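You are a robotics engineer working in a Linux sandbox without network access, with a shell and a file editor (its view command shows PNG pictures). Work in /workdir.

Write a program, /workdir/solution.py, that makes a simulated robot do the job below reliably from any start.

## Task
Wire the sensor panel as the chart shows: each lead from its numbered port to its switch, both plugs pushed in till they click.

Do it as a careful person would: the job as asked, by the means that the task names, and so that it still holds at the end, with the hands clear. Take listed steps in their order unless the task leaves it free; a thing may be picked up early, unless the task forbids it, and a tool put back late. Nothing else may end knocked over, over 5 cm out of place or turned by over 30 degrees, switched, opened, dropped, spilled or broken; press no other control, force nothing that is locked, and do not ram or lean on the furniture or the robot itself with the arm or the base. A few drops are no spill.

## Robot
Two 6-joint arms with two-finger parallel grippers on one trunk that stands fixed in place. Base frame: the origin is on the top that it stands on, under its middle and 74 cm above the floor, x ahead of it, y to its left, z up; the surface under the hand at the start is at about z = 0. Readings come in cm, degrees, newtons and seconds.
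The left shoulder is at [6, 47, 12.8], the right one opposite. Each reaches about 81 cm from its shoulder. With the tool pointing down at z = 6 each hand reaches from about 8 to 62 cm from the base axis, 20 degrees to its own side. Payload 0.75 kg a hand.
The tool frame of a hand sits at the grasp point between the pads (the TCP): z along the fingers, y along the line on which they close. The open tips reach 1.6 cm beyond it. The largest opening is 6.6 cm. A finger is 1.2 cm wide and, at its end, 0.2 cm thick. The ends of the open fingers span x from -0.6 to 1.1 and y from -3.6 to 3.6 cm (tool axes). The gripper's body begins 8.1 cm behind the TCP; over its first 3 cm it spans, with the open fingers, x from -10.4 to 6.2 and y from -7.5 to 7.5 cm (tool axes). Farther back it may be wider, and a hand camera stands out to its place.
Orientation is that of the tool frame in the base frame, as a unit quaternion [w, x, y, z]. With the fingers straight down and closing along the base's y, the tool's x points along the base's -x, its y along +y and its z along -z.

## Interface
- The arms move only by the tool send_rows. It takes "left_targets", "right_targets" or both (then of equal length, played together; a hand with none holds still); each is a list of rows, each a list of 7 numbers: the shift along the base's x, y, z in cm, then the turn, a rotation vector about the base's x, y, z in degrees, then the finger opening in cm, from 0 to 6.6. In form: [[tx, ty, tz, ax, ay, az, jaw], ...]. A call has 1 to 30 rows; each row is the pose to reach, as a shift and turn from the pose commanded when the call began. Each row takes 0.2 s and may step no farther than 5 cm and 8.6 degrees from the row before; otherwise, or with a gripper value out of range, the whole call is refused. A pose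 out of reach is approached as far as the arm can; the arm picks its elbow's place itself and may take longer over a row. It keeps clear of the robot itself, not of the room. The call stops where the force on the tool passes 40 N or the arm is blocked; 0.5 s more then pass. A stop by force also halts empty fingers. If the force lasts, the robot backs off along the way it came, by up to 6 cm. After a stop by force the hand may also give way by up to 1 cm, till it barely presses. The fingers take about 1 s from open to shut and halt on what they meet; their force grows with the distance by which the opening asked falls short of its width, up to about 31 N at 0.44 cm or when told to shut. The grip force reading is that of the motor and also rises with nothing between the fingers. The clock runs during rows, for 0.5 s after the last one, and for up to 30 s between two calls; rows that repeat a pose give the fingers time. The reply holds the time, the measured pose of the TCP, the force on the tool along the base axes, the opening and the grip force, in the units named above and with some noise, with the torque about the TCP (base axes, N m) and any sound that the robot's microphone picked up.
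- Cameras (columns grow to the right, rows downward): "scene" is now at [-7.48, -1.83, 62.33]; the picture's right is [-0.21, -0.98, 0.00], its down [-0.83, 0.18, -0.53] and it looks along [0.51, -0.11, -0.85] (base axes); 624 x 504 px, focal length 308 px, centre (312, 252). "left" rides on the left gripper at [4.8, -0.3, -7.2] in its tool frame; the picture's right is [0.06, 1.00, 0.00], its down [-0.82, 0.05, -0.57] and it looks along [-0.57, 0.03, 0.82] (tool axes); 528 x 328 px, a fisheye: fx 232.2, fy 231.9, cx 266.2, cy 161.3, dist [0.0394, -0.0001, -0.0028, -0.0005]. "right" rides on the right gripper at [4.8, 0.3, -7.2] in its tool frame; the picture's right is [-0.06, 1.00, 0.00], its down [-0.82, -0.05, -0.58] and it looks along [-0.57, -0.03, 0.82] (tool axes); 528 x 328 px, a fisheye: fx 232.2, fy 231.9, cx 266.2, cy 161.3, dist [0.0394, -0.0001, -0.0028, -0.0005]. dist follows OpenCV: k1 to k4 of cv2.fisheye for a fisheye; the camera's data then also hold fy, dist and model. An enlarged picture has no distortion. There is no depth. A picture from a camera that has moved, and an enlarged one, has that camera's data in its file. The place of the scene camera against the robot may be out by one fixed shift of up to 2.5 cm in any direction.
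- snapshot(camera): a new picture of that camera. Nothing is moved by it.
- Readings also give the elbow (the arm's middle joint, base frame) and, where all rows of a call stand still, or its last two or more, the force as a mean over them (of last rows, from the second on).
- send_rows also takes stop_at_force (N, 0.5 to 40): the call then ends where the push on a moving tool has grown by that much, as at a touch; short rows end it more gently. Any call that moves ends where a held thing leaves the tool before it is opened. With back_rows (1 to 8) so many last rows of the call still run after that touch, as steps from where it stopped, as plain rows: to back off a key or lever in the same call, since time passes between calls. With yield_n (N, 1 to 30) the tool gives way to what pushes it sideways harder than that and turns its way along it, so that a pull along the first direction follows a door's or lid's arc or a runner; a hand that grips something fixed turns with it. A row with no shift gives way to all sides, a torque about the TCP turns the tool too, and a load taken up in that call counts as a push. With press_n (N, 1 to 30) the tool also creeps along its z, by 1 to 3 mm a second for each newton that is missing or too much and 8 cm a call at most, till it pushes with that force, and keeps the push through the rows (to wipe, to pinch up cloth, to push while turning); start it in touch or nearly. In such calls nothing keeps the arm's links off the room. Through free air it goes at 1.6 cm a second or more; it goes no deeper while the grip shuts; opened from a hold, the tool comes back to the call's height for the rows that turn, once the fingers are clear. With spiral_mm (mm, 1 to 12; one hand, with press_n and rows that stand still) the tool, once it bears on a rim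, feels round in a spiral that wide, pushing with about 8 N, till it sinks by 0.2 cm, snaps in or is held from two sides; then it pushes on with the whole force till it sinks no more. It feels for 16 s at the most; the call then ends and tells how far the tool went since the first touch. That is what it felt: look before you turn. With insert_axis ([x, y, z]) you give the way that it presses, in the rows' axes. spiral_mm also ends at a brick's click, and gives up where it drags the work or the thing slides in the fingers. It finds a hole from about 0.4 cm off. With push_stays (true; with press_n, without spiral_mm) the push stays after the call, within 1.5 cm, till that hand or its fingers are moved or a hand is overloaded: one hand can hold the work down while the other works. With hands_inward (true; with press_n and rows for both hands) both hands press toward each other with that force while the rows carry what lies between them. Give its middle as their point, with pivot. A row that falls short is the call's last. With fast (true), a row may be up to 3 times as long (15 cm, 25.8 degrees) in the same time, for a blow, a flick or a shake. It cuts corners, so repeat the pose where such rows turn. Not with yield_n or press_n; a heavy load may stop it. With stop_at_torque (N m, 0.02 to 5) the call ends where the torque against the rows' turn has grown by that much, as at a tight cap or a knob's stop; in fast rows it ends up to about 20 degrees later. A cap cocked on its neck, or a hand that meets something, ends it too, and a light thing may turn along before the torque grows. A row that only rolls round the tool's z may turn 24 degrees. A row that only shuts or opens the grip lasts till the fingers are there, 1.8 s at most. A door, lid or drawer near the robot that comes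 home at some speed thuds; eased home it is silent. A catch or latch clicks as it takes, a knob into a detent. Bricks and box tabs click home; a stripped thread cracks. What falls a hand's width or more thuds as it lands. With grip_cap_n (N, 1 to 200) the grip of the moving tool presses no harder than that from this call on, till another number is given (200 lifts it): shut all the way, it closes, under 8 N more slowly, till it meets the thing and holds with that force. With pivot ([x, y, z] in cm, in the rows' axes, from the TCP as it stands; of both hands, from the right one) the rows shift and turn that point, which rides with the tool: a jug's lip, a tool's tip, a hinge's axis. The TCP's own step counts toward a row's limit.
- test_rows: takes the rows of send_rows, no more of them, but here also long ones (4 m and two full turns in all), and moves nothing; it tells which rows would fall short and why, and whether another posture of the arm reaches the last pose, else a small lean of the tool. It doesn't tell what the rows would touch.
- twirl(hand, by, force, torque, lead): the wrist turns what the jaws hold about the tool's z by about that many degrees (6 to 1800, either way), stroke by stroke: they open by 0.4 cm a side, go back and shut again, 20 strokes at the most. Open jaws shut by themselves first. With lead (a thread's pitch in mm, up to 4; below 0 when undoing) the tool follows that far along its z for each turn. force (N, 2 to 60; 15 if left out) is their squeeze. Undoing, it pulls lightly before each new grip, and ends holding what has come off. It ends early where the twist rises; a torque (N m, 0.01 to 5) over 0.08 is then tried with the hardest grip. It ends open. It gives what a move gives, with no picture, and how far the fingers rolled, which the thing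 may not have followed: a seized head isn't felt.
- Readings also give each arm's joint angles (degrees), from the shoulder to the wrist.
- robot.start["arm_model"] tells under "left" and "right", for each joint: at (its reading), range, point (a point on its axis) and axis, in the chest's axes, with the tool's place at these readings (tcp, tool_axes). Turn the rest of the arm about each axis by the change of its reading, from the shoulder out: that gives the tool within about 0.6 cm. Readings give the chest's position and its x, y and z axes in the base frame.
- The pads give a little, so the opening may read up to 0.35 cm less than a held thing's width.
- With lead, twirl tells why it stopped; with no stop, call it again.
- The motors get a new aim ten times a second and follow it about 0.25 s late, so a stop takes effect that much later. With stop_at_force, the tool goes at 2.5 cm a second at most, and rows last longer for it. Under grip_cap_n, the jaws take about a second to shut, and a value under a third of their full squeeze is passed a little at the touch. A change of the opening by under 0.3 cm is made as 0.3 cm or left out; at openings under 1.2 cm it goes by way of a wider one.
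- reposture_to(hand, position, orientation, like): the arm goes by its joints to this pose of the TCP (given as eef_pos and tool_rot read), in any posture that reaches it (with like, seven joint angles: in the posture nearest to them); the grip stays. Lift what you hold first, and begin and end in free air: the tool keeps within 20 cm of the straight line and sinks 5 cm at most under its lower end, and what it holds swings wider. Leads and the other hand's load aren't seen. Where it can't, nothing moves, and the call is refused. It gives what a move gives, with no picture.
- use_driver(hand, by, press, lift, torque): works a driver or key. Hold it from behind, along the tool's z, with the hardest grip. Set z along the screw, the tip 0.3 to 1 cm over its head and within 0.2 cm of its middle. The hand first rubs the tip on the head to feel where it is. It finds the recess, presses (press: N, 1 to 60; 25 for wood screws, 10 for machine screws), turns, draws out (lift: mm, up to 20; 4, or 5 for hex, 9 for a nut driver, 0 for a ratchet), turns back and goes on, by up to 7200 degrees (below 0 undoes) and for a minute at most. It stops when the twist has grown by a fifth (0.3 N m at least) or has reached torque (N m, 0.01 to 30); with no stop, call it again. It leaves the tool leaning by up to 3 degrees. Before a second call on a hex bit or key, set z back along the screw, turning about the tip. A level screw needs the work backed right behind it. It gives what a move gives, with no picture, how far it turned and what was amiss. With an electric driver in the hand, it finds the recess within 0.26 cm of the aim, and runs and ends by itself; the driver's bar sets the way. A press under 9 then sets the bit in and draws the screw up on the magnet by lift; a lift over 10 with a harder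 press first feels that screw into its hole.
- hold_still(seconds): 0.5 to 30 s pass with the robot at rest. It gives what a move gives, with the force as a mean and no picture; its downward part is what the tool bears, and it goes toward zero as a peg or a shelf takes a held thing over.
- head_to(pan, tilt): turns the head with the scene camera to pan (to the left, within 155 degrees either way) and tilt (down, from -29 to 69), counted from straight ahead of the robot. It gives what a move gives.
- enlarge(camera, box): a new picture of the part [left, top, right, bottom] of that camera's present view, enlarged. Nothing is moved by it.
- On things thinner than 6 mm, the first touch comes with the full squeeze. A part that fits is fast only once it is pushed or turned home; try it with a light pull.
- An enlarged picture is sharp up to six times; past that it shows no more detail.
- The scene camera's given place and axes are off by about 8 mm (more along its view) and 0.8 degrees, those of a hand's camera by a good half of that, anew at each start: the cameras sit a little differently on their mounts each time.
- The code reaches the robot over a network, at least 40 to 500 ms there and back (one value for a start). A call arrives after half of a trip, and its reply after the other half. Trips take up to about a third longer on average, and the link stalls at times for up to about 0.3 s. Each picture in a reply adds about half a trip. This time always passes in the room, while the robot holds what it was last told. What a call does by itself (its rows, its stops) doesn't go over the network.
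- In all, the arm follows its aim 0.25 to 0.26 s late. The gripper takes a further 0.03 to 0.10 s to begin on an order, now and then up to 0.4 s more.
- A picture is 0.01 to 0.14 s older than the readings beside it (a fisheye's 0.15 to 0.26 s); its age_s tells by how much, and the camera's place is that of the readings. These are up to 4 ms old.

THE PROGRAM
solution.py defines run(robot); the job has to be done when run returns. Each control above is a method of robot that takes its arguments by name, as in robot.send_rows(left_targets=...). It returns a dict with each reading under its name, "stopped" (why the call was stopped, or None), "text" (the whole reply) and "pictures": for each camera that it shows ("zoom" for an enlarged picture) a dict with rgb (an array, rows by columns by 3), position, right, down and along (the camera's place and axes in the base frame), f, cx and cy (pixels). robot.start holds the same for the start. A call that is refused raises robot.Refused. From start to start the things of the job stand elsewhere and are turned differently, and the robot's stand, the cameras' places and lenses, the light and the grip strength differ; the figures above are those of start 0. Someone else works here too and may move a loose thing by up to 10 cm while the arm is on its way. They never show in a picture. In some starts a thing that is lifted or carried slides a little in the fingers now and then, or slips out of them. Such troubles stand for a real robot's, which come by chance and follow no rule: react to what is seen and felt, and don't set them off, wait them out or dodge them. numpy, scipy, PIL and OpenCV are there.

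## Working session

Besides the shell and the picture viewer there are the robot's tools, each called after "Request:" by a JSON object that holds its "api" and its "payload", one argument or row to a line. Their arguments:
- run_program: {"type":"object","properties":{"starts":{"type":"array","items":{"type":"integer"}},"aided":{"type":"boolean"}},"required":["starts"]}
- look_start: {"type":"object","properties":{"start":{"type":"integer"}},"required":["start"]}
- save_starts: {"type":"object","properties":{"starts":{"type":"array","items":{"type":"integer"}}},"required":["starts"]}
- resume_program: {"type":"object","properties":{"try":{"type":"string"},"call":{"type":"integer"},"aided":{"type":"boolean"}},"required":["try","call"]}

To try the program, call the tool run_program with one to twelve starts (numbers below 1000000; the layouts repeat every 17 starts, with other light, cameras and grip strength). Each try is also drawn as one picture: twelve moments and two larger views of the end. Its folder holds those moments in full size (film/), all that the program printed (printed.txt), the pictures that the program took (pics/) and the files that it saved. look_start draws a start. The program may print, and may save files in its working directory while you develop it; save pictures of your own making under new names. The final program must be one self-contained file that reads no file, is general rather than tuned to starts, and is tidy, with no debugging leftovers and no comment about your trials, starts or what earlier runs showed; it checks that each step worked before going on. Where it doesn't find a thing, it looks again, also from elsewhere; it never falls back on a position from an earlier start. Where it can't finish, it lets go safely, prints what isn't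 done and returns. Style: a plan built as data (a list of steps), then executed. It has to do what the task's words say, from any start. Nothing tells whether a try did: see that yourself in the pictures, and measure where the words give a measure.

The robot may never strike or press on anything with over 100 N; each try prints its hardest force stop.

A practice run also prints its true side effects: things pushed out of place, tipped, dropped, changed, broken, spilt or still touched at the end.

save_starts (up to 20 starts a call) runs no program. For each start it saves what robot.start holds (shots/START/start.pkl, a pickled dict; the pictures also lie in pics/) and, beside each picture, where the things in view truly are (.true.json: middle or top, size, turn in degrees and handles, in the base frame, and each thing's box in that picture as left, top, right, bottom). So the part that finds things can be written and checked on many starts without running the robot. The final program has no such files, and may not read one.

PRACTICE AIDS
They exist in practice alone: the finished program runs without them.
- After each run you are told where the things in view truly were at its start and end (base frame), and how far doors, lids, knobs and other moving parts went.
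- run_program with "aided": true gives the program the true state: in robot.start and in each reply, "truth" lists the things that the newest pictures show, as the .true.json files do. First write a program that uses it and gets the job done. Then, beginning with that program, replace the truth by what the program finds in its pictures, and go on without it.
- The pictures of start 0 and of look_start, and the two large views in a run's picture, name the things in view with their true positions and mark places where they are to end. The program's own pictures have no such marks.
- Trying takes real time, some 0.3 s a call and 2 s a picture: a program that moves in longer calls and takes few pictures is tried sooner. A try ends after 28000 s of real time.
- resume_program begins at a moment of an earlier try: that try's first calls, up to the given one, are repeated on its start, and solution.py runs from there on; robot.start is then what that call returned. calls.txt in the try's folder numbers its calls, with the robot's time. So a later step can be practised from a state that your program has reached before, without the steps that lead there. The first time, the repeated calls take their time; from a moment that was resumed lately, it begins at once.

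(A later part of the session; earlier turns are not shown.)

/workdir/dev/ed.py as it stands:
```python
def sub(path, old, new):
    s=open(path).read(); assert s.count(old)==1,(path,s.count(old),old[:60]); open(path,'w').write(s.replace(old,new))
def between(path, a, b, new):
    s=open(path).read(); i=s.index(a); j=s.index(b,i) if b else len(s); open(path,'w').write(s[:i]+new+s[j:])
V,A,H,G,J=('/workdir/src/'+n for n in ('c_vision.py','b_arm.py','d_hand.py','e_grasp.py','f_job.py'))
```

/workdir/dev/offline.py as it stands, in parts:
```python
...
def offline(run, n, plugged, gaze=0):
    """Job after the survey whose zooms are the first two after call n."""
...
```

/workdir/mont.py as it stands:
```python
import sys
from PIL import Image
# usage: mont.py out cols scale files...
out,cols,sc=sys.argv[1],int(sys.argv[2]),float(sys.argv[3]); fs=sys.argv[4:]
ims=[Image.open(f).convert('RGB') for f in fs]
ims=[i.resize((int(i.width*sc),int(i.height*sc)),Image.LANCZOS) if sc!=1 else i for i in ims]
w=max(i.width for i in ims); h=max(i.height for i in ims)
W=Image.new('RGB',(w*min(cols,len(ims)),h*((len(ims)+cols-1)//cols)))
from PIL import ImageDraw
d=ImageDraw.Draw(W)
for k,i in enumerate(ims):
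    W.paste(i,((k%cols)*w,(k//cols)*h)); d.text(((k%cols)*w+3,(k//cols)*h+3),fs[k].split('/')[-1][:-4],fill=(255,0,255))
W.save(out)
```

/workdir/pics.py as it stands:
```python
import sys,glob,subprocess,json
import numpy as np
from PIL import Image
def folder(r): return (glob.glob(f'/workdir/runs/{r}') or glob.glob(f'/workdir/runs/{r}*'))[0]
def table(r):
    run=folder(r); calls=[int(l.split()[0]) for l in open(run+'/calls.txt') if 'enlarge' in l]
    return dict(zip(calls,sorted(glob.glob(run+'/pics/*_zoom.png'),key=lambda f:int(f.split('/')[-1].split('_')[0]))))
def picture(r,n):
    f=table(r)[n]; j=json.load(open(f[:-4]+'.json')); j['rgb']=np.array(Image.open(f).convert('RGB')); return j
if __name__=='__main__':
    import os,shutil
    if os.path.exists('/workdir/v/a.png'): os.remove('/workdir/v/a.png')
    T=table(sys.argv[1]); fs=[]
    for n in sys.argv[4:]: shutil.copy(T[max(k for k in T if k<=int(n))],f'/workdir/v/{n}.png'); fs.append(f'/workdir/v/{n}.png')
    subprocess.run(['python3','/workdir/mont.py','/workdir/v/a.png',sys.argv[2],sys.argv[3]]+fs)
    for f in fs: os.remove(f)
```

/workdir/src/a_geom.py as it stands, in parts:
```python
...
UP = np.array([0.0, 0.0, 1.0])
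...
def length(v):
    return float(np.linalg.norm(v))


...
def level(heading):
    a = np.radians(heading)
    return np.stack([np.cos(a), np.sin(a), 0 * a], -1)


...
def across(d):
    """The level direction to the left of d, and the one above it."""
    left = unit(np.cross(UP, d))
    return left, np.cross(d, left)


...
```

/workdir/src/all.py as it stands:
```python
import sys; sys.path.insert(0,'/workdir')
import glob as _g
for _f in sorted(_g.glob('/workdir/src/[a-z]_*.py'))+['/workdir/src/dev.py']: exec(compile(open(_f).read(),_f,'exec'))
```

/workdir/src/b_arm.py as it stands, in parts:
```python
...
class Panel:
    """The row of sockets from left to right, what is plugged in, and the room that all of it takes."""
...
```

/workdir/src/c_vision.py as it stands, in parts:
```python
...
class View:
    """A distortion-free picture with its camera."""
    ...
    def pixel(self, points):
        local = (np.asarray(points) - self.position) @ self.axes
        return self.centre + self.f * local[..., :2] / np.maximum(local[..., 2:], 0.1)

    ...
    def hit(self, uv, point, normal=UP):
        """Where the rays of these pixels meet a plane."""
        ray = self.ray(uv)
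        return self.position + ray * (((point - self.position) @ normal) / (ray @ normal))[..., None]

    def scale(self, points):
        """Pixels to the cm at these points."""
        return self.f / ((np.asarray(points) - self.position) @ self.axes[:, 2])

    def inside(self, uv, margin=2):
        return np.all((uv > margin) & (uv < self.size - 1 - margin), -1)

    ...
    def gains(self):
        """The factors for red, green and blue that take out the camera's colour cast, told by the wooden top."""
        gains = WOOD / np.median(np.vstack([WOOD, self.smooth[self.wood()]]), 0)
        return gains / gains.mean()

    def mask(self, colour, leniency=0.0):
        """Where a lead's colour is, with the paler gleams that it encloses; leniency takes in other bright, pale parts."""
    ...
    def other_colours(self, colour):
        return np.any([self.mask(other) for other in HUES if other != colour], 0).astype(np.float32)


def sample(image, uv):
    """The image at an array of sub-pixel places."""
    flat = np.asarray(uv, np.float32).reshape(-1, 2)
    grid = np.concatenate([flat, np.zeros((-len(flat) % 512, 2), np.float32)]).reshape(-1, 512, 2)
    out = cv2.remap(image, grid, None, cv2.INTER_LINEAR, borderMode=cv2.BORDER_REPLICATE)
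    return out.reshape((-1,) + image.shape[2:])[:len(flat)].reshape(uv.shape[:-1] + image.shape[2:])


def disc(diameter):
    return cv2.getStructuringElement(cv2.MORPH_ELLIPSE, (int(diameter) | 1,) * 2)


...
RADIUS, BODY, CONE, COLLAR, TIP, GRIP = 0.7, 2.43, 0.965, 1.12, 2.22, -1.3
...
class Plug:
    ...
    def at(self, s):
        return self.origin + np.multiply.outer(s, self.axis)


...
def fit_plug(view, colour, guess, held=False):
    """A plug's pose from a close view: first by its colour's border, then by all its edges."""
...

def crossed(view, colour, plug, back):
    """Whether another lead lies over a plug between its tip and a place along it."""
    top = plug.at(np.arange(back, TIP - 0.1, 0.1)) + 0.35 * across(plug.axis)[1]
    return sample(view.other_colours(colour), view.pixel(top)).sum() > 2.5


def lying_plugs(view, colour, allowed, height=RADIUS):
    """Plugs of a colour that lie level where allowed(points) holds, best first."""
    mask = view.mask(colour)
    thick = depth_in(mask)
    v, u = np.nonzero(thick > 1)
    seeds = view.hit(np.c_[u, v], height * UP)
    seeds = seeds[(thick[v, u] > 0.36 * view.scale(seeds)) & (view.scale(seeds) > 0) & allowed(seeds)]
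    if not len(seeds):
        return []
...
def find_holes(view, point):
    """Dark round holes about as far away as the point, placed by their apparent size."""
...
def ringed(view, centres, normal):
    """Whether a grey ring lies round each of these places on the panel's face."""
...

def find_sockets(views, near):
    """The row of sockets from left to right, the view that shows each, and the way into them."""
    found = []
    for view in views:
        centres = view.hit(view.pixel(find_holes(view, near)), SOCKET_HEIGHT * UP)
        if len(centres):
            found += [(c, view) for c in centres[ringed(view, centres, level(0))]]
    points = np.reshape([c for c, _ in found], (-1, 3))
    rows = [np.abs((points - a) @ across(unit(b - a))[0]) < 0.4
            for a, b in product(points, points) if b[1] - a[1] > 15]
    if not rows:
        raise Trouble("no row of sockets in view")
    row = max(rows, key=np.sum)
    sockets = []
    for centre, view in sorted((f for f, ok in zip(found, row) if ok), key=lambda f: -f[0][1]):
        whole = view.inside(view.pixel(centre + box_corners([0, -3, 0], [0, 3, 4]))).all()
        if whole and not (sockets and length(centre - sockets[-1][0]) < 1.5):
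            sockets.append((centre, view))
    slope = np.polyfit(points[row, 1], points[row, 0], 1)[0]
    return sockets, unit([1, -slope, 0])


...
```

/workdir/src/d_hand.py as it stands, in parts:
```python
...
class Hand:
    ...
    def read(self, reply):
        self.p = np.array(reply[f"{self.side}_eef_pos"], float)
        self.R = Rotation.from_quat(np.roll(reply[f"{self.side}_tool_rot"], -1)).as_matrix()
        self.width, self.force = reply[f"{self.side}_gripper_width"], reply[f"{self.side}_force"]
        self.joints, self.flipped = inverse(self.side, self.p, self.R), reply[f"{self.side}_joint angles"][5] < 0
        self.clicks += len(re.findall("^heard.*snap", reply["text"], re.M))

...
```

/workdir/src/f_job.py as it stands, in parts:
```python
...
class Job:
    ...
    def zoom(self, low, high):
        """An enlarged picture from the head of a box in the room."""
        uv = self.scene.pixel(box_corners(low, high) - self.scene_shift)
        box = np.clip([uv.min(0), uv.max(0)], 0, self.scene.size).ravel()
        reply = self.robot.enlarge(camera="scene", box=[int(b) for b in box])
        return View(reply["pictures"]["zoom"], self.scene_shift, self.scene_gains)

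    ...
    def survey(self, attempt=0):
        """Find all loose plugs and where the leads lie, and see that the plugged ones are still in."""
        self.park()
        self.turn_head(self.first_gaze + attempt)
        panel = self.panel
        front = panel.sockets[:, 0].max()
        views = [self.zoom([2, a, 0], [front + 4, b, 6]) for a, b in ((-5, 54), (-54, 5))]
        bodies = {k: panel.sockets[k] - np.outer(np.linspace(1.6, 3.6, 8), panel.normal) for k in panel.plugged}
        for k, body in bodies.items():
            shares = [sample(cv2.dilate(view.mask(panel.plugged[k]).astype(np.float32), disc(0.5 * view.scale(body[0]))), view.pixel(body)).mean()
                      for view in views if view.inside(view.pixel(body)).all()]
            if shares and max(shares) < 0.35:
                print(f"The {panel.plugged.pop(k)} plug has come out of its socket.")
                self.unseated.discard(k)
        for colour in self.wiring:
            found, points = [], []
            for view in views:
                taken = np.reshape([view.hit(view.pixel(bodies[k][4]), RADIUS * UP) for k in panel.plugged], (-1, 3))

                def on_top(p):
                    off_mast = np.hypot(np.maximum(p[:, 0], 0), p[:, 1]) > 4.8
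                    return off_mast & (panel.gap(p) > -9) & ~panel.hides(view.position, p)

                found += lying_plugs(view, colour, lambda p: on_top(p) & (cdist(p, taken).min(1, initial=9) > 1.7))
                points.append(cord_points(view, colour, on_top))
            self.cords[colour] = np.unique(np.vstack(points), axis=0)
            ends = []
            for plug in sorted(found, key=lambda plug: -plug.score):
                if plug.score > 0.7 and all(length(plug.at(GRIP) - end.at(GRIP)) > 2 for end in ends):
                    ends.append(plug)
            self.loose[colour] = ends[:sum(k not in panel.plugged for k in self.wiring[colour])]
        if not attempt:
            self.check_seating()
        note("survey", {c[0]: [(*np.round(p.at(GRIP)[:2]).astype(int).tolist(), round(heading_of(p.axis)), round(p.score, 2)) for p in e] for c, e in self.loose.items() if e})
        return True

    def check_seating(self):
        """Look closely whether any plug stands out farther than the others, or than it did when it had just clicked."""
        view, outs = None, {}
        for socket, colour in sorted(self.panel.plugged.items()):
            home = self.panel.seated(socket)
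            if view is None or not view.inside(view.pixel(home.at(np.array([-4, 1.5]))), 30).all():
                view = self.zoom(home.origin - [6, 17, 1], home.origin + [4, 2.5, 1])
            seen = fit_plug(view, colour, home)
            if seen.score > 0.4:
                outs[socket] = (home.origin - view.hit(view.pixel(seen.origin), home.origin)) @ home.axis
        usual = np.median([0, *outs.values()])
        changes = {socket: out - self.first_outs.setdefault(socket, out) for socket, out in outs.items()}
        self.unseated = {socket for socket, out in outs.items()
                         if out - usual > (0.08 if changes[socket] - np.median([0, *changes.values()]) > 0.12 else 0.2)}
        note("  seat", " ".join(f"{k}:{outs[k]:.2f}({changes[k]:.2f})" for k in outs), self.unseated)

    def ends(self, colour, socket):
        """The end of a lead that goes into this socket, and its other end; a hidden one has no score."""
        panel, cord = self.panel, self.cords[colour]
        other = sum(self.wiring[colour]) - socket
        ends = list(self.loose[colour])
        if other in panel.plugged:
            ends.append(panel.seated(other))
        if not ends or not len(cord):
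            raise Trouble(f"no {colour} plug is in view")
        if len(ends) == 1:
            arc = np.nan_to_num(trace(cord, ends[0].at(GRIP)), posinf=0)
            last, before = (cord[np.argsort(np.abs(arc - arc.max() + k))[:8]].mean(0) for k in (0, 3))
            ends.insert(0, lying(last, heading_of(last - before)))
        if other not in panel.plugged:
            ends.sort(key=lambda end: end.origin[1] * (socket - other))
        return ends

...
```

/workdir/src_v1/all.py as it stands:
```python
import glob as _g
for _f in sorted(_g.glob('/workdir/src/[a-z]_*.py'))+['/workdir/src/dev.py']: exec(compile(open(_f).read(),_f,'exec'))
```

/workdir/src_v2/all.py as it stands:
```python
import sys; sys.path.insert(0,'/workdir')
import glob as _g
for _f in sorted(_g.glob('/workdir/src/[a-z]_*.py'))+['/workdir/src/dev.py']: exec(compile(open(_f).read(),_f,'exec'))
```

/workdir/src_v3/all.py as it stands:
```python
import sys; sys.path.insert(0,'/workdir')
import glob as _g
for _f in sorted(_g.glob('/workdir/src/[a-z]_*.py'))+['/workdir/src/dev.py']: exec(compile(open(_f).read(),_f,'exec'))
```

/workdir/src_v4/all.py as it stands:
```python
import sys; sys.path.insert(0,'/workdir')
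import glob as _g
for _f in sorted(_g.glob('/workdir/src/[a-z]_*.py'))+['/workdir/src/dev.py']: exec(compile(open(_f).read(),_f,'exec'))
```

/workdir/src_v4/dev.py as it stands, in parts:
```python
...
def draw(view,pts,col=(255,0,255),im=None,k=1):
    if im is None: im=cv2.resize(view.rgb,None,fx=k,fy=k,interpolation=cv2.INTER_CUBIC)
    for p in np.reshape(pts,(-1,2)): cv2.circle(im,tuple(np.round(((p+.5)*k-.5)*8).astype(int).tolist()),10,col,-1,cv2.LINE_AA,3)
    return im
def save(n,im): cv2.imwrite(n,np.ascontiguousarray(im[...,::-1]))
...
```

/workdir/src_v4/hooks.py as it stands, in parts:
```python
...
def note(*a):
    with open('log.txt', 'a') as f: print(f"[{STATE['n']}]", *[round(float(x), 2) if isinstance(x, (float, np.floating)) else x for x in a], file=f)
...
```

```bash
cd /workdir; grep -n 'purple' runs/040_start48/log.txt | grep -v survey | cut -c1-150 | head -40; tail -60 runs/040_start48/log.txt | grep -v 'place' | cut -c1-220
```

```text
11:[20] wiring {'orange': (1, 2), 'yellow': (0, 4), 'green': (7, 3), 'blue': (8, 6), 'purple': (9, 5)} [33.63 17.8   5.  ] -0.05
97:[113] == plug_in purple 9 0
100:[119] pick purple right 10 28 0 6.0 gap 12.2
104:[125] !! another lead lies across the purple plug
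105:[127] == plug_in purple 9 1
108:[151] tug purple [ 22.3 -15.4   0.7] 81 right 0 22 0 gap 11.4 to [22.99 -7.05  2.63]
118:[167] == plug_in purple 9 2
121:[173] pick purple right 10 28 0 7.0 gap 12.1
130:[184] insert purple 9 right 0
149:[206] == plug_in purple 5 0
152:[212] pick purple right 0 28 0 3.1 gap 16.3
161:[223] insert purple 5 right 0
516:[730] == plug_in purple 5 0
519:[737] pick purple right 0 22 -8 5.7 gap 2.4
521:[740] !! the purple plug has moved
522:[741] == plug_in purple 5 1
[670]    down [ 0.01  0.07 -0.53] z 3.01
[671]    shut 1.32 [-0.03  0.07 -0.55]
[673]    held [-0.83  0.35  2.46] [-0.83  0.14  0.55] 0.67 w 1.32
[673] lay [22.11 -5.5   2.3 ] -45
[678] == plug_in yellow 4 1
[685]   seat 0:-0.02(-0.01) 1:-0.04(-0.01) 2:-0.06(-0.01) 3:-0.06(0.00) 5:1.39(1.44) 6:-0.04(0.00) 7:-0.05(-0.01) 8:-0.00(-0.01) 9:-0.09(-0.04) {5}
[685] survey {'y': [(22, -7, -43, 0.94)]}
[686] pick yellow left 0 28 0 0.6 gap 11.3
[689]    seen [23.3  -7.33  1.51] -37 -8 0.83 0.85 shift [-0.19  0.12  0.  ]
[692]    seen [23.36 -7.25  1.43] -37 -8 0.81
[692]    hold [ 0.  -1.3  2.7]
[694]    down [-0.07  0.02  0.07] z 2.6
[695]    shut 1.3 [-0.04 -0.   -0.08]
[697]    held [-0.9   0.06  1.51] [-0.88  0.01  0.47] 0.72 w 1.3
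[697] insert yellow 4 left 0
[701]    held [-0.91  0.04  1.57] [-0.88  0.01  0.47] 0.79 w 1.3
[701]    socket [ 0.04  0.03 -0.06] 4 0.98
[703]    held [-0.94  0.01  1.59] [-0.88  0.01  0.47] 0.8 w 1.3
[703]    ring [33.8  -3.52  5.13] 1.7 -0.4 0.83 miss 2.2 [-0.    0.15  0.56]
[705]    held [-0.89  0.03  1.58] [-0.88  0.    0.47] 0.79 w 1.3
[705]    ring [33.82 -3.59  5.16] 1.7 -0.4 0.75 miss 0.87 [ 0.01 -0.26 -0.05]
[707]    held [-0.94  0.02  1.57] [-0.88  0.01  0.47] 0.83 w 1.3
[707]    ring [33.83 -3.6   5.18] 1.7 -0.4 0.79 miss 0.43 [-0.    0.06 -0.04]
[709]    held [-0.9   0.02  1.54] [-0.88  0.    0.47] 0.82 w 1.3
[709]    ring [33.82 -3.59  5.18] 1.7 -0.4 0.77 miss 0.4 [ 0.   -0.09 -0.01]
[711]    held [-0.89 -0.01  1.55] [-0.88  0.01  0.47] 0.81 w 1.3
[711]    ring [33.81 -3.6   5.19] 1.7 -0.4 0.81 miss 0.3 [ 0.   -0.06  0.1 ]
[713]    held [-0.92 -0.    1.59] [-0.88  0.    0.47] 0.81 w 1.3
[713]    ring [33.86 -3.65  5.15] 1.7 -0.4 0.74 miss 0.33 [-0.01  0.19 -0.4 ]
[715]    push 2 [-0.1  -0.04 -0.09] [0.15 0.07 0.03] False
[716]    push 4 [-0.08 -0.03 -0.09] [ 0.15 -0.04  0.03] False
[717]    push 6 [ 0.46  0.04 -0.01] [ 0.05 -0.88  0.  ] False
[718]    push 8 [ 0.6   0.08 -0.02] [ 0.6  -0.76 -0.33] False
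[719]    ** ['heard: snap']
[719]    push 10 [ 1.09  0.05 -0.01] [ 0.32 -0.87 -0.16] True
[723] == survey 0
[730]   seat 0:-0.02(-0.00) 1:-0.04(-0.01) 2:-0.06(-0.00) 3:-0.06(0.00) 4:-0.06(0.00) 5:1.34(1.39) 6:-0.04(0.00) 7:-0.03(0.01) 8:-0.01(-0.01) 9:-0.09(-0.04) {5}
[730] survey {}
[730] == plug_in purple 5 0
[736]   seat 0:-0.02(-0.01) 1:-0.04(-0.01) 2:-0.06(-0.01) 3:-0.06(0.00) 4:-0.06(0.00) 5:0.92(0.97) 6:-0.05(-0.01) 7:-0.04(0.01) 8:-0.01(-0.01) 9:-0.18(-0.13) {5}
[736] survey {}
[737] pick purple right 0 22 -8 5.7 gap 2.4
[740]    seen [33.54 -9.53  2.73] 77 33 0.65 0.34 shift [ 2.    0.05 -0.  ]
[740] !! the purple plug has moved
[741] == plug_in purple 5 1
[747]   seat 0:-0.02(-0.01) 1:-0.04(-0.01) 2:-0.05(0.00) 3:-0.05(0.01) 4:-0.05(0.01) 6:-0.05(-0.01) 7:-0.05(-0.01) 8:0.00(-0.00) 9:-0.18(-0.13) set()
[747] survey {}
[747] == survey 0
[753]   seat 0:-0.01(-0.00) 1:-0.04(-0.01) 2:-0.06(-0.01) 3:-0.06(0.00) 4:-0.06(-0.00) 6:-0.04(-0.00) 7:-0.05(-0.01) 8:-0.01(-0.01) 9:-0.18(-0.13) set()
[753] survey {}
[753] end t 1189.1
```

```bash
cd /workdir && grep '  seat\|\] pick\|\] tug\|\] lay\|\] insert\|!!\|heard' runs/040_start48/log.txt | sed -n 20,90p | cut -c1-190; cat > /tmp/t13.py <<'EOF'
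exec(open('/workdir/src/all.py').read())
import pics
T=pics.table('040_start48'); print([k for k in sorted(T) if k>655])
EOF
python3 /tmp/t13.py
```

```text
[212] pick purple right 0 28 0 3.1 gap 16.3
[223] insert purple 5 right 0
[244]    ** ['heard: snap']
[253]   seat 3:-0.07(-0.01) 5:-0.06(0.00) 7:-0.03(0.01) 9:-0.07(-0.02) set()
[254] pick orange left -10 28 0 0.6 gap 16.2
[265] insert orange 1 left 0
[289]    ** ['heard: snap']
[299]   seat 1:-0.03(0.00) 3:-0.07(-0.01) 5:-0.05(0.01) 7:-0.03(0.01) 9:-0.14(-0.10) set()
[300] pick orange left -10 28 0 1.9 gap 18.3
[311] insert orange 2 left 0
[334]    ** ['heard: snap']
[344]   seat 1:-0.04(-0.01) 2:-0.05(0.00) 3:-0.07(-0.01) 5:-0.05(0.01) 7:-0.04(0.00) 9:-0.16(-0.12) set()
[345] pick blue right 10 28 0 0.6 gap 17.6
[356] insert blue 8 right 0
[378]    ** ['heard: snap']
[388]   seat 1:-0.03(0.00) 2:-0.05(0.00) 3:-0.07(-0.00) 5:-0.05(0.00) 7:-0.04(0.00) 8:0.00(0.00) 9:-0.06(-0.01) set()
[389] pick blue right 0 28 0 6.3 gap 17.1
[395] !! another lead lies across the blue plug
[402]   seat 1:-0.03(0.00) 2:-0.06(-0.00) 3:-0.06(0.00) 5:-0.05(0.01) 7:-0.03(0.01) 8:0.01(0.00) 9:-0.07(-0.02) set()
[418] tug blue [  7.88 -19.28   0.7 ] -153 right 0 28 0 gap 25.8 to [15.14 -2.93  2.64]
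[441]   seat 1:-0.03(-0.00) 2:-0.06(-0.00) 3:-0.06(0.00) 5:-0.05(0.01) 7:-0.03(0.01) 8:0.02(0.01) 9:-0.06(-0.01) set()
[442] pick blue right 0 28 0 2.5 gap 13.2
[453] !! another lead came up with the blue plug
[464] pick blue right 0 28 0 9.4 gap 13.8
[475] !! another lead came up with the blue plug
[484] pick blue left 0 28 0 2.8 gap 14.1
[495] !! another lead came up with the blue plug
[507] tug blue [11.91 -7.38  0.7 ] 147 right 0 28 0 gap 21.8 to [23.13  0.91  2.64]
[549] pick blue right 0 28 0 17.6 gap 11.4
[559] !! the fingers didn't close on the blue plug alone
[564] pick blue right 0 28 0 3.7 gap 8.8
[575] insert blue 6 right 0
[576]    ** ['heard: pop']
[598]    ** ['heard: snap']
[610]   seat 1:-0.05(-0.02) 2:-0.06(-0.01) 3:-0.07(-0.00) 5:1.38(1.44) 6:-0.04(0.00) 7:-0.05(-0.01) 8:-0.02(-0.02) 9:-0.08(-0.03) {5}
[611] pick yellow left 32 22 8 5.3 gap 30.3
[623] insert yellow 0 left 0
[647]    ** ['heard: snap']
[658]   seat 0:-0.01(0.00) 1:-0.03(-0.00) 2:-0.06(-0.01) 3:-0.07(-0.01) 5:1.23(1.28) 6:-0.05(-0.00) 7:-0.03(0.01) 8:-0.00(-0.00) 9:-0.09(-0.05) {5}
[659] pick yellow left 0 28 0 2.3 gap 12.4
[673] lay [22.11 -5.5   2.3 ] -45
[685]   seat 0:-0.02(-0.01) 1:-0.04(-0.01) 2:-0.06(-0.01) 3:-0.06(0.00) 5:1.39(1.44) 6:-0.04(0.00) 7:-0.05(-0.01) 8:-0.00(-0.01) 9:-0.09(-0.04) {5}
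[686] pick yellow left 0 28 0 0.6 gap 11.3
[697] insert yellow 4 left 0
[719]    ** ['heard: snap']
[730]   seat 0:-0.02(-0.00) 1:-0.04(-0.01) 2:-0.06(-0.00) 3:-0.06(0.00) 4:-0.06(0.00) 5:1.34(1.39) 6:-0.04(0.00) 7:-0.03(0.01) 8:-0.01(-0.01) 9:-0.09(-0.04) {5}
[736]   seat 0:-0.02(-0.01) 1:-0.04(-0.01) 2:-0.06(-0.01) 3:-0.06(0.00) 4:-0.06(0.00) 5:0.92(0.97) 6:-0.05(-0.01) 7:-0.04(0.01) 8:-0.01(-0.01) 9:-0.18(-0.13) {5}
[737] pick purple right 0 22 -8 5.7 gap 2.4
[740] !! the purple plug has moved
[747]   seat 0:-0.02(-0.01) 1:-0.04(-0.01) 2:-0.05(0.00) 3:-0.05(0.01) 4:-0.05(0.01) 6:-0.05(-0.01) 7:-0.05(-0.01) 8:0.00(-0.00) 9:-0.18(-0.13) set()
[753]   seat 0:-0.01(-0.00) 1:-0.04(-0.01) 2:-0.06(-0.01) 3:-0.06(0.00) 4:-0.06(-0.00) 6:-0.04(-0.00) 7:-0.05(-0.01) 8:-0.01(-0.01) 9:-0.18(-0.13) set()
[656, 657, 658, 662, 665, 673, 680, 681, 682, 683, 684, 685, 689, 692, 697, 701, 703, 705, 707, 709, 711, 713, 725, 726, 727, 728, 729, 730, 731, 732, 733, 734, 735, 736, 740, 742, 743, 744, 745, 746, 747, 748, 749, 750, 751, 752, 753]
```

```bash
cd /workdir && python3 pics.py 040_start48 3 0.7 561 567 575 605 740 749; sed -n '/\[564\]/,/\[580\]/p' runs/040_start48/log.txt | cut -c1-170
```

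```text
[564] pick blue right 0 28 0 3.7 gap 8.8
[567]    seen [26.37 -9.57  1.07] -34 -1 0.99 0.81 shift [0.35 0.84 0.  ]
[569]    place [ 0.19 -0.05 -0.17] [-0.21 -0.16 -0.15] sag [-0.12 -1.17 -0.08  0.62 -0.49 -0.3 ]
[570]    seen [26.35 -9.6   0.98] -34 -1 0.81
[570]    hold [ 0.  -1.3  2.7]
[571]    place [-0.17 -0.12 -0.11] [-0.14  0.04  0.11] sag [-0.2  -1.12 -0.3   0.62 -0.42 -0.37]
[572]    down [ 0.29 -0.1   0.24] z 2.19
[573]    shut 1.32 [ 0.23 -0.06  0.22]
[575]    held [-0.36  0.14  1.62] [-0.89  0.01  0.45] 0.62 w 1.32
[575] insert blue 6 right 0
[576]    ** ['heard: pop']
[578]    place [-0.01  0.25  0.15] [ 0.19 -0.08 -0.18] sag [-0.35 -0.37 -0.25  0.47 -0.3  -0.62]
[579]    held [-0.39  0.01  1.72] [-0.89  0.01  0.45] 0.72 w 1.3
[579]    socket [ 0.42  0.32 -0.19] 6 0.97
[580]    place [ 0.02  0.09 -0.04] [ 0.26 -0.    0.16] sag [-0.34 -0.38 -0.28  0.46 -0.11 -0.6 ]
```

View /workdir/v/a.png

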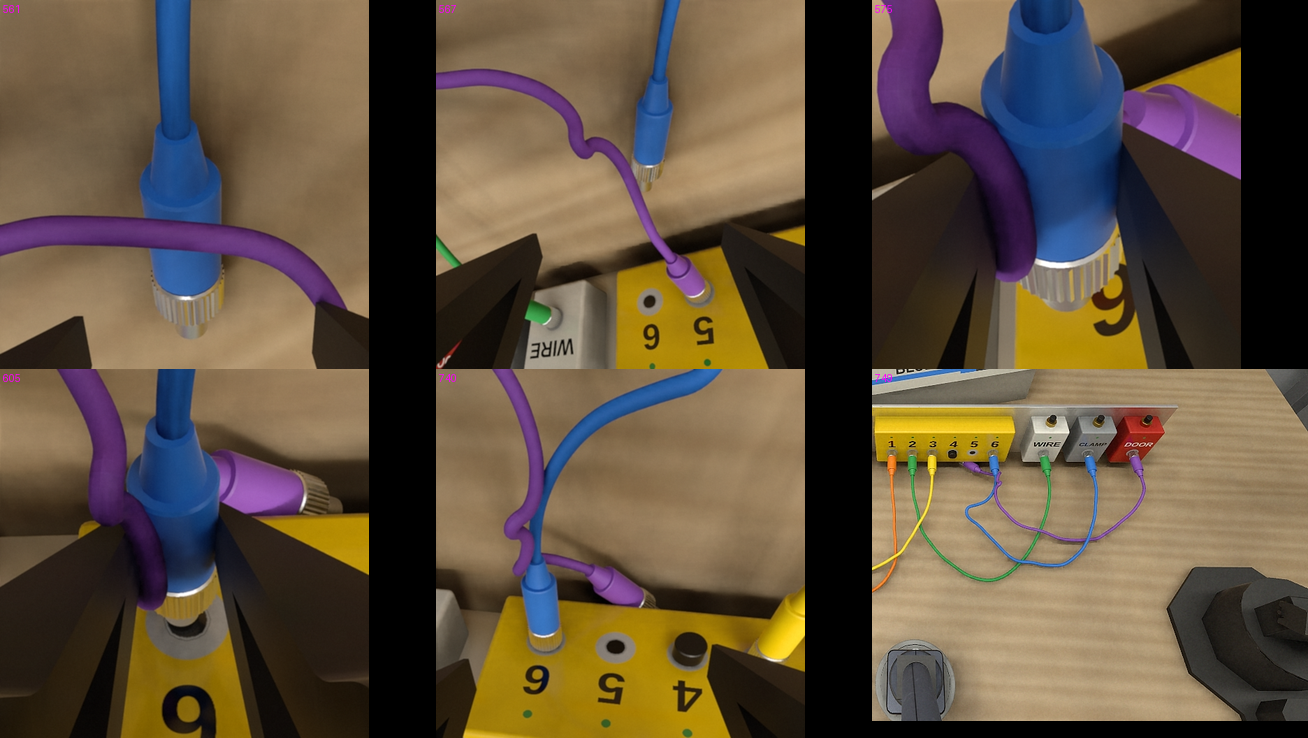

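```bash
cd /workdir && grep '  seat.*{[0-9]\|\] pick\|\] tug\|\] lay\|\] insert\|!!\|heard: [^s]' runs/040_start103/log.txt | cut -c1-170; cat > /tmp/t14.py <<'EOF'
import glob,re
from collections import Counter
c=Counter()
for f in sorted(glob.glob('/workdir/runs/0[34][0-9]_*/log.txt')):
    pl=set(); cur=None
    for l in open(f):
        m=re.search(r'\] insert \w+ (\d)',l)
        if m: cur=int(m[1])
        if 'heard: snap' in l and cur is not None: pl.add(cur)
        if '  seat ' in l:
            ks={int(k) for k in re.findall(r' (\d):',l)}
            c['n']+=len(pl); 
            if pl-ks: c[f.split('/')[-2],tuple(pl-ks)]+=1
print(c)
EOF
python3 /tmp/t14.py
```

```text
[42] tug orange [40.55 16.    0.7 ] -81 left 32 28 15 gap 3.1 to [26.6   9.01  2.8 ]
[53] !! the fingers missed the orange cord
[70] tug orange [41.47 12.98  0.7 ] 94 left -32 35 -22 gap 2.2 to [20.38 14.79  2.81]
[85] !! stopped in row 3 (left hand): the held thing left the tool; the commanded pose is now the measured one
[91] pick orange right 20 35 22 9.1 gap 3.2
[103] lay [ 28.55 -11.42   2.28] -75
[114] pick orange right 0 28 0 0.0 gap 14.7
[125] lay [ 24.55 -14.9    1.76] -75
[134] pick orange left 0 28 0 0.0 gap 20.2
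[145] insert orange 1 left 0
[176] pick orange left -10 28 -15 4.2 gap 37.3
[187] insert orange 2 left 0
[213] pick purple left -20 28 -8 3.8 gap 7.6
[224] insert purple 5 left 0
[260] pick purple right 0 28 0 0.4 gap 16.0
[271] lay [27.05  2.76  1.6 ] 135
[282] pick purple right 0 28 0 1.5 gap 17.4
[293] insert purple 9 right 0
[327] pick green right 10 28 8 1.6 gap 7.8
[338] lay [26.27 -2.49  1.75] -45
[340]    ** ['heard: pop']
[349] pick green right 10 28 0 0.4 gap 20.2
[360] insert green 7 right 0
[394] pick green left 0 28 0 0.0 gap 22.0
[405] insert green 3 left 0
[446] pick blue right 0 28 0 2.9 gap 9.8
[452] !! another lead lies across the blue plug
[459] pick blue left -10 28 0 1.7 gap 17.7
[470] insert blue 6 left -8
[508] pick blue right 0 28 0 0.8 gap 22.7
[519] insert blue 8 right 0
[557] pick yellow left 0 28 0 0.1 gap 26.6
[568] insert yellow 0 left 0
[606] pick yellow left 0 28 0 3.7 gap 16.2
[612] !! another lead lies across the yellow plug
[620]   seat 0:-0.07(0.00) 1:0.07(0.16) 2:0.01(0.09) 3:-0.08(0.01) 6:-0.06(-0.00) 7:-0.06(-0.01) 8:-0.03(-0.01) 9:0.07(0.03) {1}
[621] pick yellow right 10 35 8 5.5 gap 16.2
[627] !! another lead lies across the yellow plug
[635]   seat 0:-0.07(-0.00) 1:0.07(0.15) 2:0.01(0.08) 3:-0.08(0.01) 6:-0.06(-0.01) 7:-0.06(-0.01) 8:-0.02(0.00) 9:0.08(0.03) {1}
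[640] tug yellow [21.25 11.9   0.7 ] -34 left 0 28 0 gap 22.4 to [10.87 17.09  2.64]
[662] pick yellow left 0 22 0 0.4 gap 29.4
[673] insert yellow 4 left 0
[708]   seat 0:-0.07(0.00) 1:0.07(0.16) 2:0.02(0.10) 3:-0.07(0.02) 4:-0.22(0.00) 6:-0.06(-0.00) 7:-0.05(-0.00) 8:-0.02(0.01) 9:0.06(0.01) {1}
[714]   seat 0:-0.06(0.01) 1:0.07(0.16) 2:0.02(0.10) 3:-0.07(0.02) 4:-0.22(-0.00) 6:-0.06(-0.01) 7:-0.06(-0.01) 8:-0.02(0.01) 9:0.06(0.02) {1}
[721] tug purple [35.2 -3.4  0.7] 15 right 0 28 0 gap 8.6 to [26.85 -1.04  2.64]
[747]   seat 0:-0.06(0.01) 1:0.07(0.16) 2:0.02(0.09) 3:-0.07(0.03) 4:-0.22(0.01) 6:0.04(0.10) 7:-0.06(-0.00) 8:-0.02(0.00) 9:0.09(0.05) {1}
[748] pick purple left 0 28 0 0.0 gap 8.9
[754] !! another lead lies across the purple plug
[763] pick purple right 0 28 0 0.0 gap 8.9
[769] !! another lead lies across the purple plug
[776] pick purple left 0 28 0 6.0 gap 8.9
[782] !! another lead lies across the purple plug
[787] pick purple right 0 28 0 6.0 gap 8.9
[793] !! another lead lies across the purple plug
[808] tug purple [30.05 -0.55  0.7 ] -148 left 0 22 0 gap 13.8 to [33.05 -8.97  2.63]
[831] pick purple left 0 28 0 12.0 gap 9.5
[842] insert purple 5 left 0
[876]   seat 0:-0.06(0.01) 1:0.06(0.15) 2:0.02(0.09) 3:-0.07(0.02) 4:-0.23(-0.00) 5:-0.06(0.00) 6:0.03(0.09) 7:-0.06(-0.01) 8:-0.02(0.00) 9:0.07(0.03) {1}
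[877] pick orange left 0 28 0 0.9 gap 2.4
[887]    ** ['heard: pop']
[889] insert orange 1 left 0
Counter({'n': 3668, ('040_start103', (5,)): 14, ('035_start18', (9,)): 9, ('040_start48', (5,)): 2})
```

```bash
cd /workdir && sed -n '/\[327\]/,/\[349\]/p' runs/040_start103/log.txt | cut -c1-170;  python3 pics.py 040_start103 3 0.7 323 333 338 346 708 876
```

```text
[327] pick green right 10 28 8 1.6 gap 7.8
[330]    seen [36.62 -9.22  0.95] -90 1 1.0 0.62 shift [ 0.52 -0.25  0.  ]
[332]    place [-0.04 -0.16 -0.02] [-0.13 -0.21  0.27] sag [-0.21 -0.38 -1.08  1.27 -0.33 -0.04]
[333]    seen [36.69 -9.23  0.93] -90 1 0.72
[333]    hold [ 1.48 -1.8   2.35]
[334]    place [-0.11  0.07 -0.1 ] [ 0.12 -0.03  0.12] sag [-0.28 -0.36 -1.21  1.25 -0.18 -0.11]
[335]    down [-0.02  0.1   0.16] z 2.1
[336]    shut 1.3 [0.02 0.05 0.11]
[338]    held [-2.48 -0.32  3.75] [-0.98 -0.08  0.18] 0.3 w 1.3
[338] lay [26.27 -2.49  1.75] -45
[340]    ** ['heard: pop']
[343] == plug_in green 7 1
[348]   seat 1:-0.08(0.01) 2:-0.07(0.01) 9:0.07(0.03) set()
[348] survey {'y': [(17, 28, 76, 0.98)], 'g': [(24, -7, -95, 0.98)], 'b': [(34, -26, -77, 0.98), (26, 21, 100, 0.98)], 'p': [(39, 0, 3, 0.83)]}
[349] pick green right 10 28 0 0.4 gap 20.2
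```

View /workdir/v/a.png

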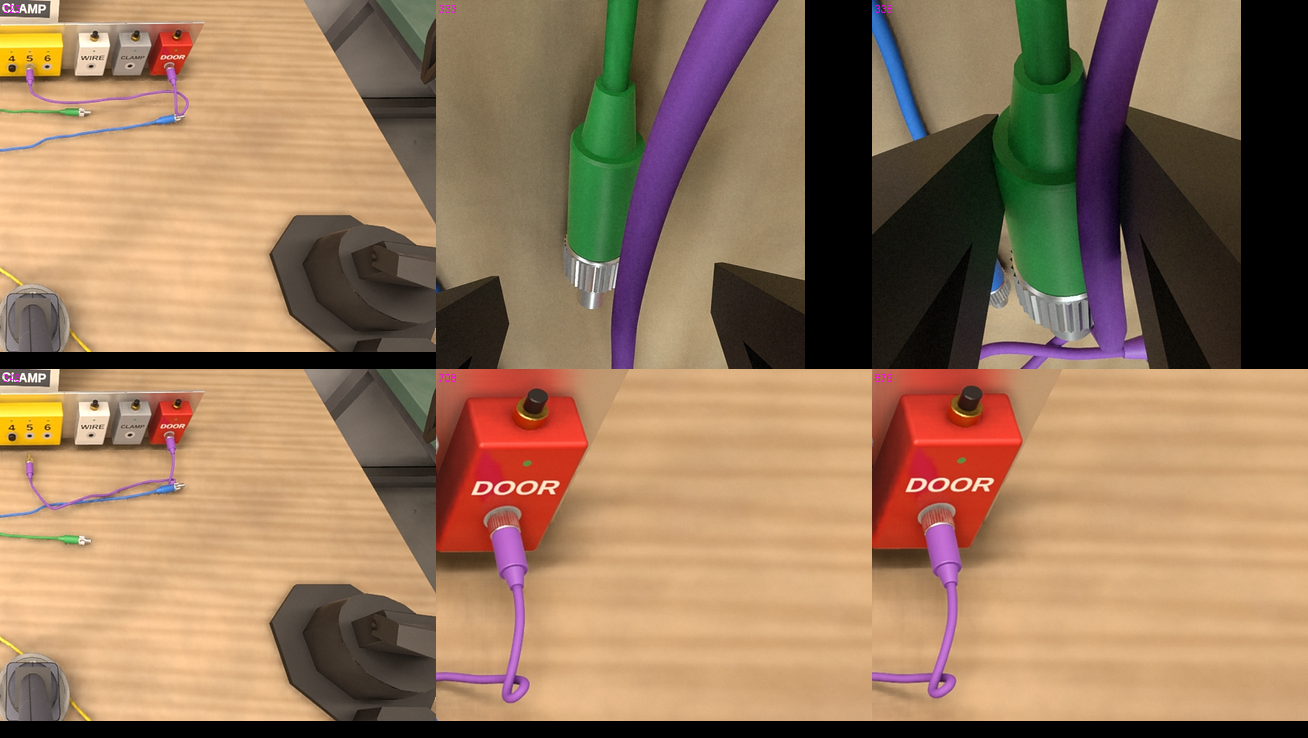

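```bash
cd /workdir && cat > /tmp/e14.py <<'EOF'
exec(open('dev/ed.py').read())
between(V,'def crossed(','def lying_plugs','''def crossed(view, colour, plug, back):
    """Whether another lead lies over a plug's top or one of its flanks, between its tip and a place along it."""
    others, (left, above) = view.other_colours(colour), across(plug.axis)
    lines = [plug.at(np.arange(back, end, 0.1)) + 0.35 * above + side * left for side, end in ((0, TIP - 0.1), (0.45, 0.9), (-0.45, 0.9))]
    note("   crossed", np.array([sample(others, view.pixel(line)).sum() for line in lines]))
    return any(sample(others, view.pixel(line)).sum() > 2.5 for line in lines)


''')
sub(V,'''def find_sockets(views, near):''','''def vacant(view, colour, home):
    """Whether the socket's hole shows, or no coloured body, where a plug should sit."""
    cm = view.scale(home.origin)
    holes = view.pixel(find_holes(view, home.origin)) - view.pixel(home.at(COLLAR))
    body = sample(cv2.dilate(view.mask(colour).astype(np.float32), disc(0.5 * cm)), view.pixel(home.at(np.linspace(-0.4, -BODY, 8))))
    return body.mean() < 0.35 or np.any(np.linalg.norm(holes, axis=1) < cm)


def find_sockets(views, near):''')
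between(J,'''        bodies = {k: panel''','''        for colour in self.wiring:
            found, points''','''        self.check_seating(measure=not attempt)
        seated = np.reshape([panel.seated(socket).at(GRIP) for socket in panel.plugged], (-1, 3))
''')
sub(J,'''np.reshape([view.hit(view.pixel(bodies[k][4]), RADIUS * UP) for k in panel.plugged], (-1, 3))''','''view.hit(view.pixel(seated), RADIUS * UP)''')
sub(J,'''        if not attempt:
            self.check_seating()
''','')
between(J,'    def check_seating(','    def ends(','''    def check_seating(self, measure):
        """Look closely whether a plug has come out, or stands out farther than the others or than it did at first."""
        panel, view, outs = self.panel, None, {}
        for socket, colour in sorted(panel.plugged.items()):
            home = panel.seated(socket)
            if view is None or not view.inside(view.pixel(home.at(np.array([-4, 1.5]))), 30).all():
                view = self.zoom(home.origin - [6, 17, 1], home.origin + [4, 2.5, 1])
            if vacant(view, colour, home):
                print(f"The {panel.plugged.pop(socket)} plug has come out of its socket.")
                self.unseated.discard(socket)
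            elif measure:
                seen = fit_plug(view, colour, home)
                outs[socket] = (home.origin - view.hit(view.pixel(seen.origin), home.origin)) @ home.axis if seen.score > 0.4 else TIP
        if measure:
            changes = {socket: out - self.first_outs.setdefault(socket, out) for socket, out in outs.items()}
            usual, drift = np.median([0, *outs.values()]), np.median([0, *changes.values()])
            self.unseated = {socket for socket, out in outs.items() if out - usual > (0.08 if changes[socket] - drift > 0.12 else 0.2)}
            note("  seat", " ".join(f"{k}:{outs[k]:.2f}({changes[k]:.2f})" for k in outs), self.unseated)

''')
EOF
python3 /tmp/e14.py; cat > /tmp/t15.py <<'EOF'
exec(open('/workdir/dev/offline.py').read())
from PIL import Image
import sys
def first(run,s):
    j=json.load(open(f'{run}/pics/000_{s}.json')); j['rgb']=np.array(Image.open(f'{run}/pics/000_{s}.png').convert('RGB')); return j
W={'orange': (1, 2), 'yellow': (0, 4), 'green': (7, 3), 'blue': (8, 6), 'purple': (9, 5)}; col={s:c for c,p in W.items() for s in p}
tot=Counter()
for run in sorted(glob.glob(sys.argv[1])):
    r=run.split('/')[-1]; log=open(run+'/log.txt').read(); T=pics.table(r); g=View(first(run,'scene')).gains()
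    m=re.search(r"wiring (\{.*\}) \[(.*)\] (\S+)",log)
    if not m: continue
    f0=np.array(m[2].split(),float); normal=level(float(m[3])); shift=np.array(re.search(r"scene shift \[(.*?)\]",log)[1].split(),float)
    ys=np.array([0,8,16.5,19.9,23.3,30.1,33.5,42,49.5,57]); panel=Panel(f0+shift-np.outer(ys,across(normal)[0]),normal,None)
    L=list(re.finditer(r'\[(\d+)\]   seat (.*)',log))
    for m in L[2::3]+L[-1:]:
        n=int(m[1]); ks={int(k) for k in re.findall(r'(\d):',m[2])}
        k=n
        while k in T:
            v=View(pics.picture(r,k),shift,g); k-=1
            if v.scale(panel.sockets[4])<16: break
            for s in range(10):
                home=panel.seated(s)
                if v.inside(v.pixel(home.at(np.array([-4,1.5]))),30).all():
                    cm=v.scale(home.origin); d=np.linalg.norm(v.pixel(find_holes(v,home.origin))-v.pixel(home.at(COLLAR)),axis=1).min(initial=999)/cm
                    tot[s in ks,bool(d<1),bool(vacant(v,col[s],home))]+=1
                    if (s in ks)==bool(d<1): print(r,k+1,s,s in ks,round(d,2))
print(tot)
EOF
(python3 /tmp/t15.py 'runs/040*' | tail -30) & (python3 /tmp/t15.py 'runs/036*' | tail -30); wait
```

```text
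036_start30 162 9 False 1.09
036_start30 161 1 True 0.46
036_start38 275 8 False 1.18
036_start38 275 9 False 1.35
036_start38 416 8 False 1.18
036_start40 420 1 True 0.64
036_start44 101 8 False 1.58
036_start44 101 9 False 1.85
036_start44 219 8 False 1.58
036_start44 218 6 False 1.02
036_start44 290 6 False 1.03
Counter({(True, False, False): 322, (False, True, True): 79, (True, False, True): 25, (False, False, True): 9, (True, True, True): 2})
040_start39 166 9 False 1.2
040_start42 299 8 False 1.3
040_start48 656 5 True 0.07
040_start48 734 5 True 0.07
040_start50 203 8 False 1.03
040_start50 203 9 False 1.21
Counter({(True, False, False): 400, (False, True, True): 118, (True, False, True): 16, (False, False, True): 4, (True, True, True): 2})
```

```bash
cd /workdir && cat >> dev/offline.py <<'EOF'
from PIL import Image
def first_pic(r,s):
    run=pics.folder(r); j=json.load(open(f'{run}/pics/000_{s}.json')); j['rgb']=np.array(Image.open(f'{run}/pics/000_{s}.png').convert('RGB')); return j
def true_panel(r):
    log=open(pics.folder(r)+'/log.txt').read(); T=pics.table(r); g=View(first_pic(r,'scene')).gains()
    m=re.search(r"\[(\d+)\] wiring (\{.*\}) \[(.*)\] (\S+)",log); n=int(m[1]); f0=np.array(m[3].split(),float)
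    vs=[View(pics.picture(r,k),0,g) for k in (n-2,n-1)]
    found,normal=find_sockets(vs,f0+[0,-25,2]); shift=np.array(re.search(r"scene shift \[(.*?)\]",log)[1].split(),float)
    return Panel(np.array([c for c,_ in found])+shift,normal,None),shift,g
EOF
python3 - <<'EOF'
s=open('/tmp/t15.py').read()
s=s.replace("    L=list(","    panel,shift,g=true_panel(r)\n    L=list(")
s=s.replace("if (s in ks)==bool(d<1): print(r,k+1,s,s in ks,round(d,2))","""if (s in ks)==bool(d<1) or (s in ks and vacant(v,col[s],home)):
                        print(r,k+1,s,s in ks,round(d,2)); u=v.pixel(home.origin).astype(int); im=draw(v,np.vstack([v.pixel(find_holes(v,home.origin)),v.pixel(home.at(np.linspace(-0.4,-BODY,8)))]))
                        ims.append(cv2.resize(cv2.getRectSubPix(im.clip(0,255).astype(np.uint8),(200,200),tuple(map(float,u))),(250,250)))""")
s=s.replace("tot=Counter()","tot=Counter(); ims=[]")+"\nif ims: save(sys.argv[2],np.hstack(ims[:6]))\n"
open('/tmp/t15.py','w').write(s)
EOF
(python3 /tmp/t15.py 'runs/040*' v/b.png| tail -30) & (python3 /tmp/t15.py 'runs/036*' v/a.png | tail -30); wait
```

```text
036_start30 161 1 True 0.62
036_start40 420 1 True 0.57
Counter({(True, False, False): 353, (False, True, True): 88, (True, True, True): 2})
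040_start48 656 5 True 0.01
040_start48 734 5 True 0.01
Counter({(True, False, False): 430, (False, True, True): 123, (True, True, True): 2})
```

View /workdir/v/a.png

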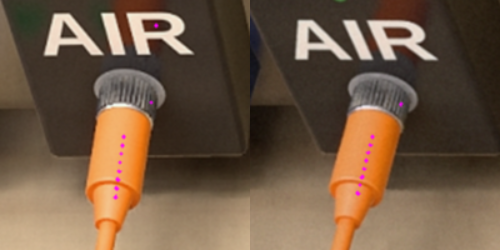

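```bash
cd /workdir && cat > /tmp/e15.py <<'EOF'
exec(open('dev/ed.py').read())
between(V,'''    cm = view.scale(home.origin)
    holes''','def find_sockets','''    centre, paint = home.at(COLLAR), cv2.dilate(view.mask(colour).astype(np.float32), disc(0.5 * view.scale(home.origin)))
    holes = [hole for hole in view.hit(view.pixel(find_holes(view, centre)), centre, home.axis) if length(hole - centre) < 0.5]
    body = sample(paint, view.pixel(home.at(np.linspace(-0.4, -BODY, 8))))
    return body.mean() < 0.35 or any(ringed(view, hole[None], home.axis) for hole in holes)


''')
EOF
python3 /tmp/e15.py
python3 - <<'EOF'
s=open('/tmp/t15.py').read()
s=s.replace("tot[s in ks,bool(d<1),bool(vacant(v,col[s],home))]+=1","""c=home.at(COLLAR); hs=v.hit(v.pixel(find_holes(v,c)),c,home.axis); h=min(hs,key=lambda h:length(h-c),default=c+9)
                    tot[s in ks,round(min(length(h-c),1),1),bool(ringed(v,h[None],home.axis)[0]) if length(h-c)<1 else None,bool(vacant(v,col[s],home))]+=1""")
open('/tmp/t15.py','w').write(s)
EOF
(python3 /tmp/t15.py 'runs/040*' v/b.png| tail -30) & (python3 /tmp/t15.py 'runs/036*' v/a.png | tail -30); wait
```

```text
036_start30 161 1 True 0.62
036_start40 420 1 True 0.57
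Counter({(True, 1, None, False): 353, (False, 0.0, True, True): 88, (True, 0.6, False, False): 2})
040_start48 656 5 True 0.01
040_start48 734 5 True 0.01
Counter({(True, 1, None, False): 430, (False, 0.0, True, True): 123, (True, 0.0, True, True): 2})
```

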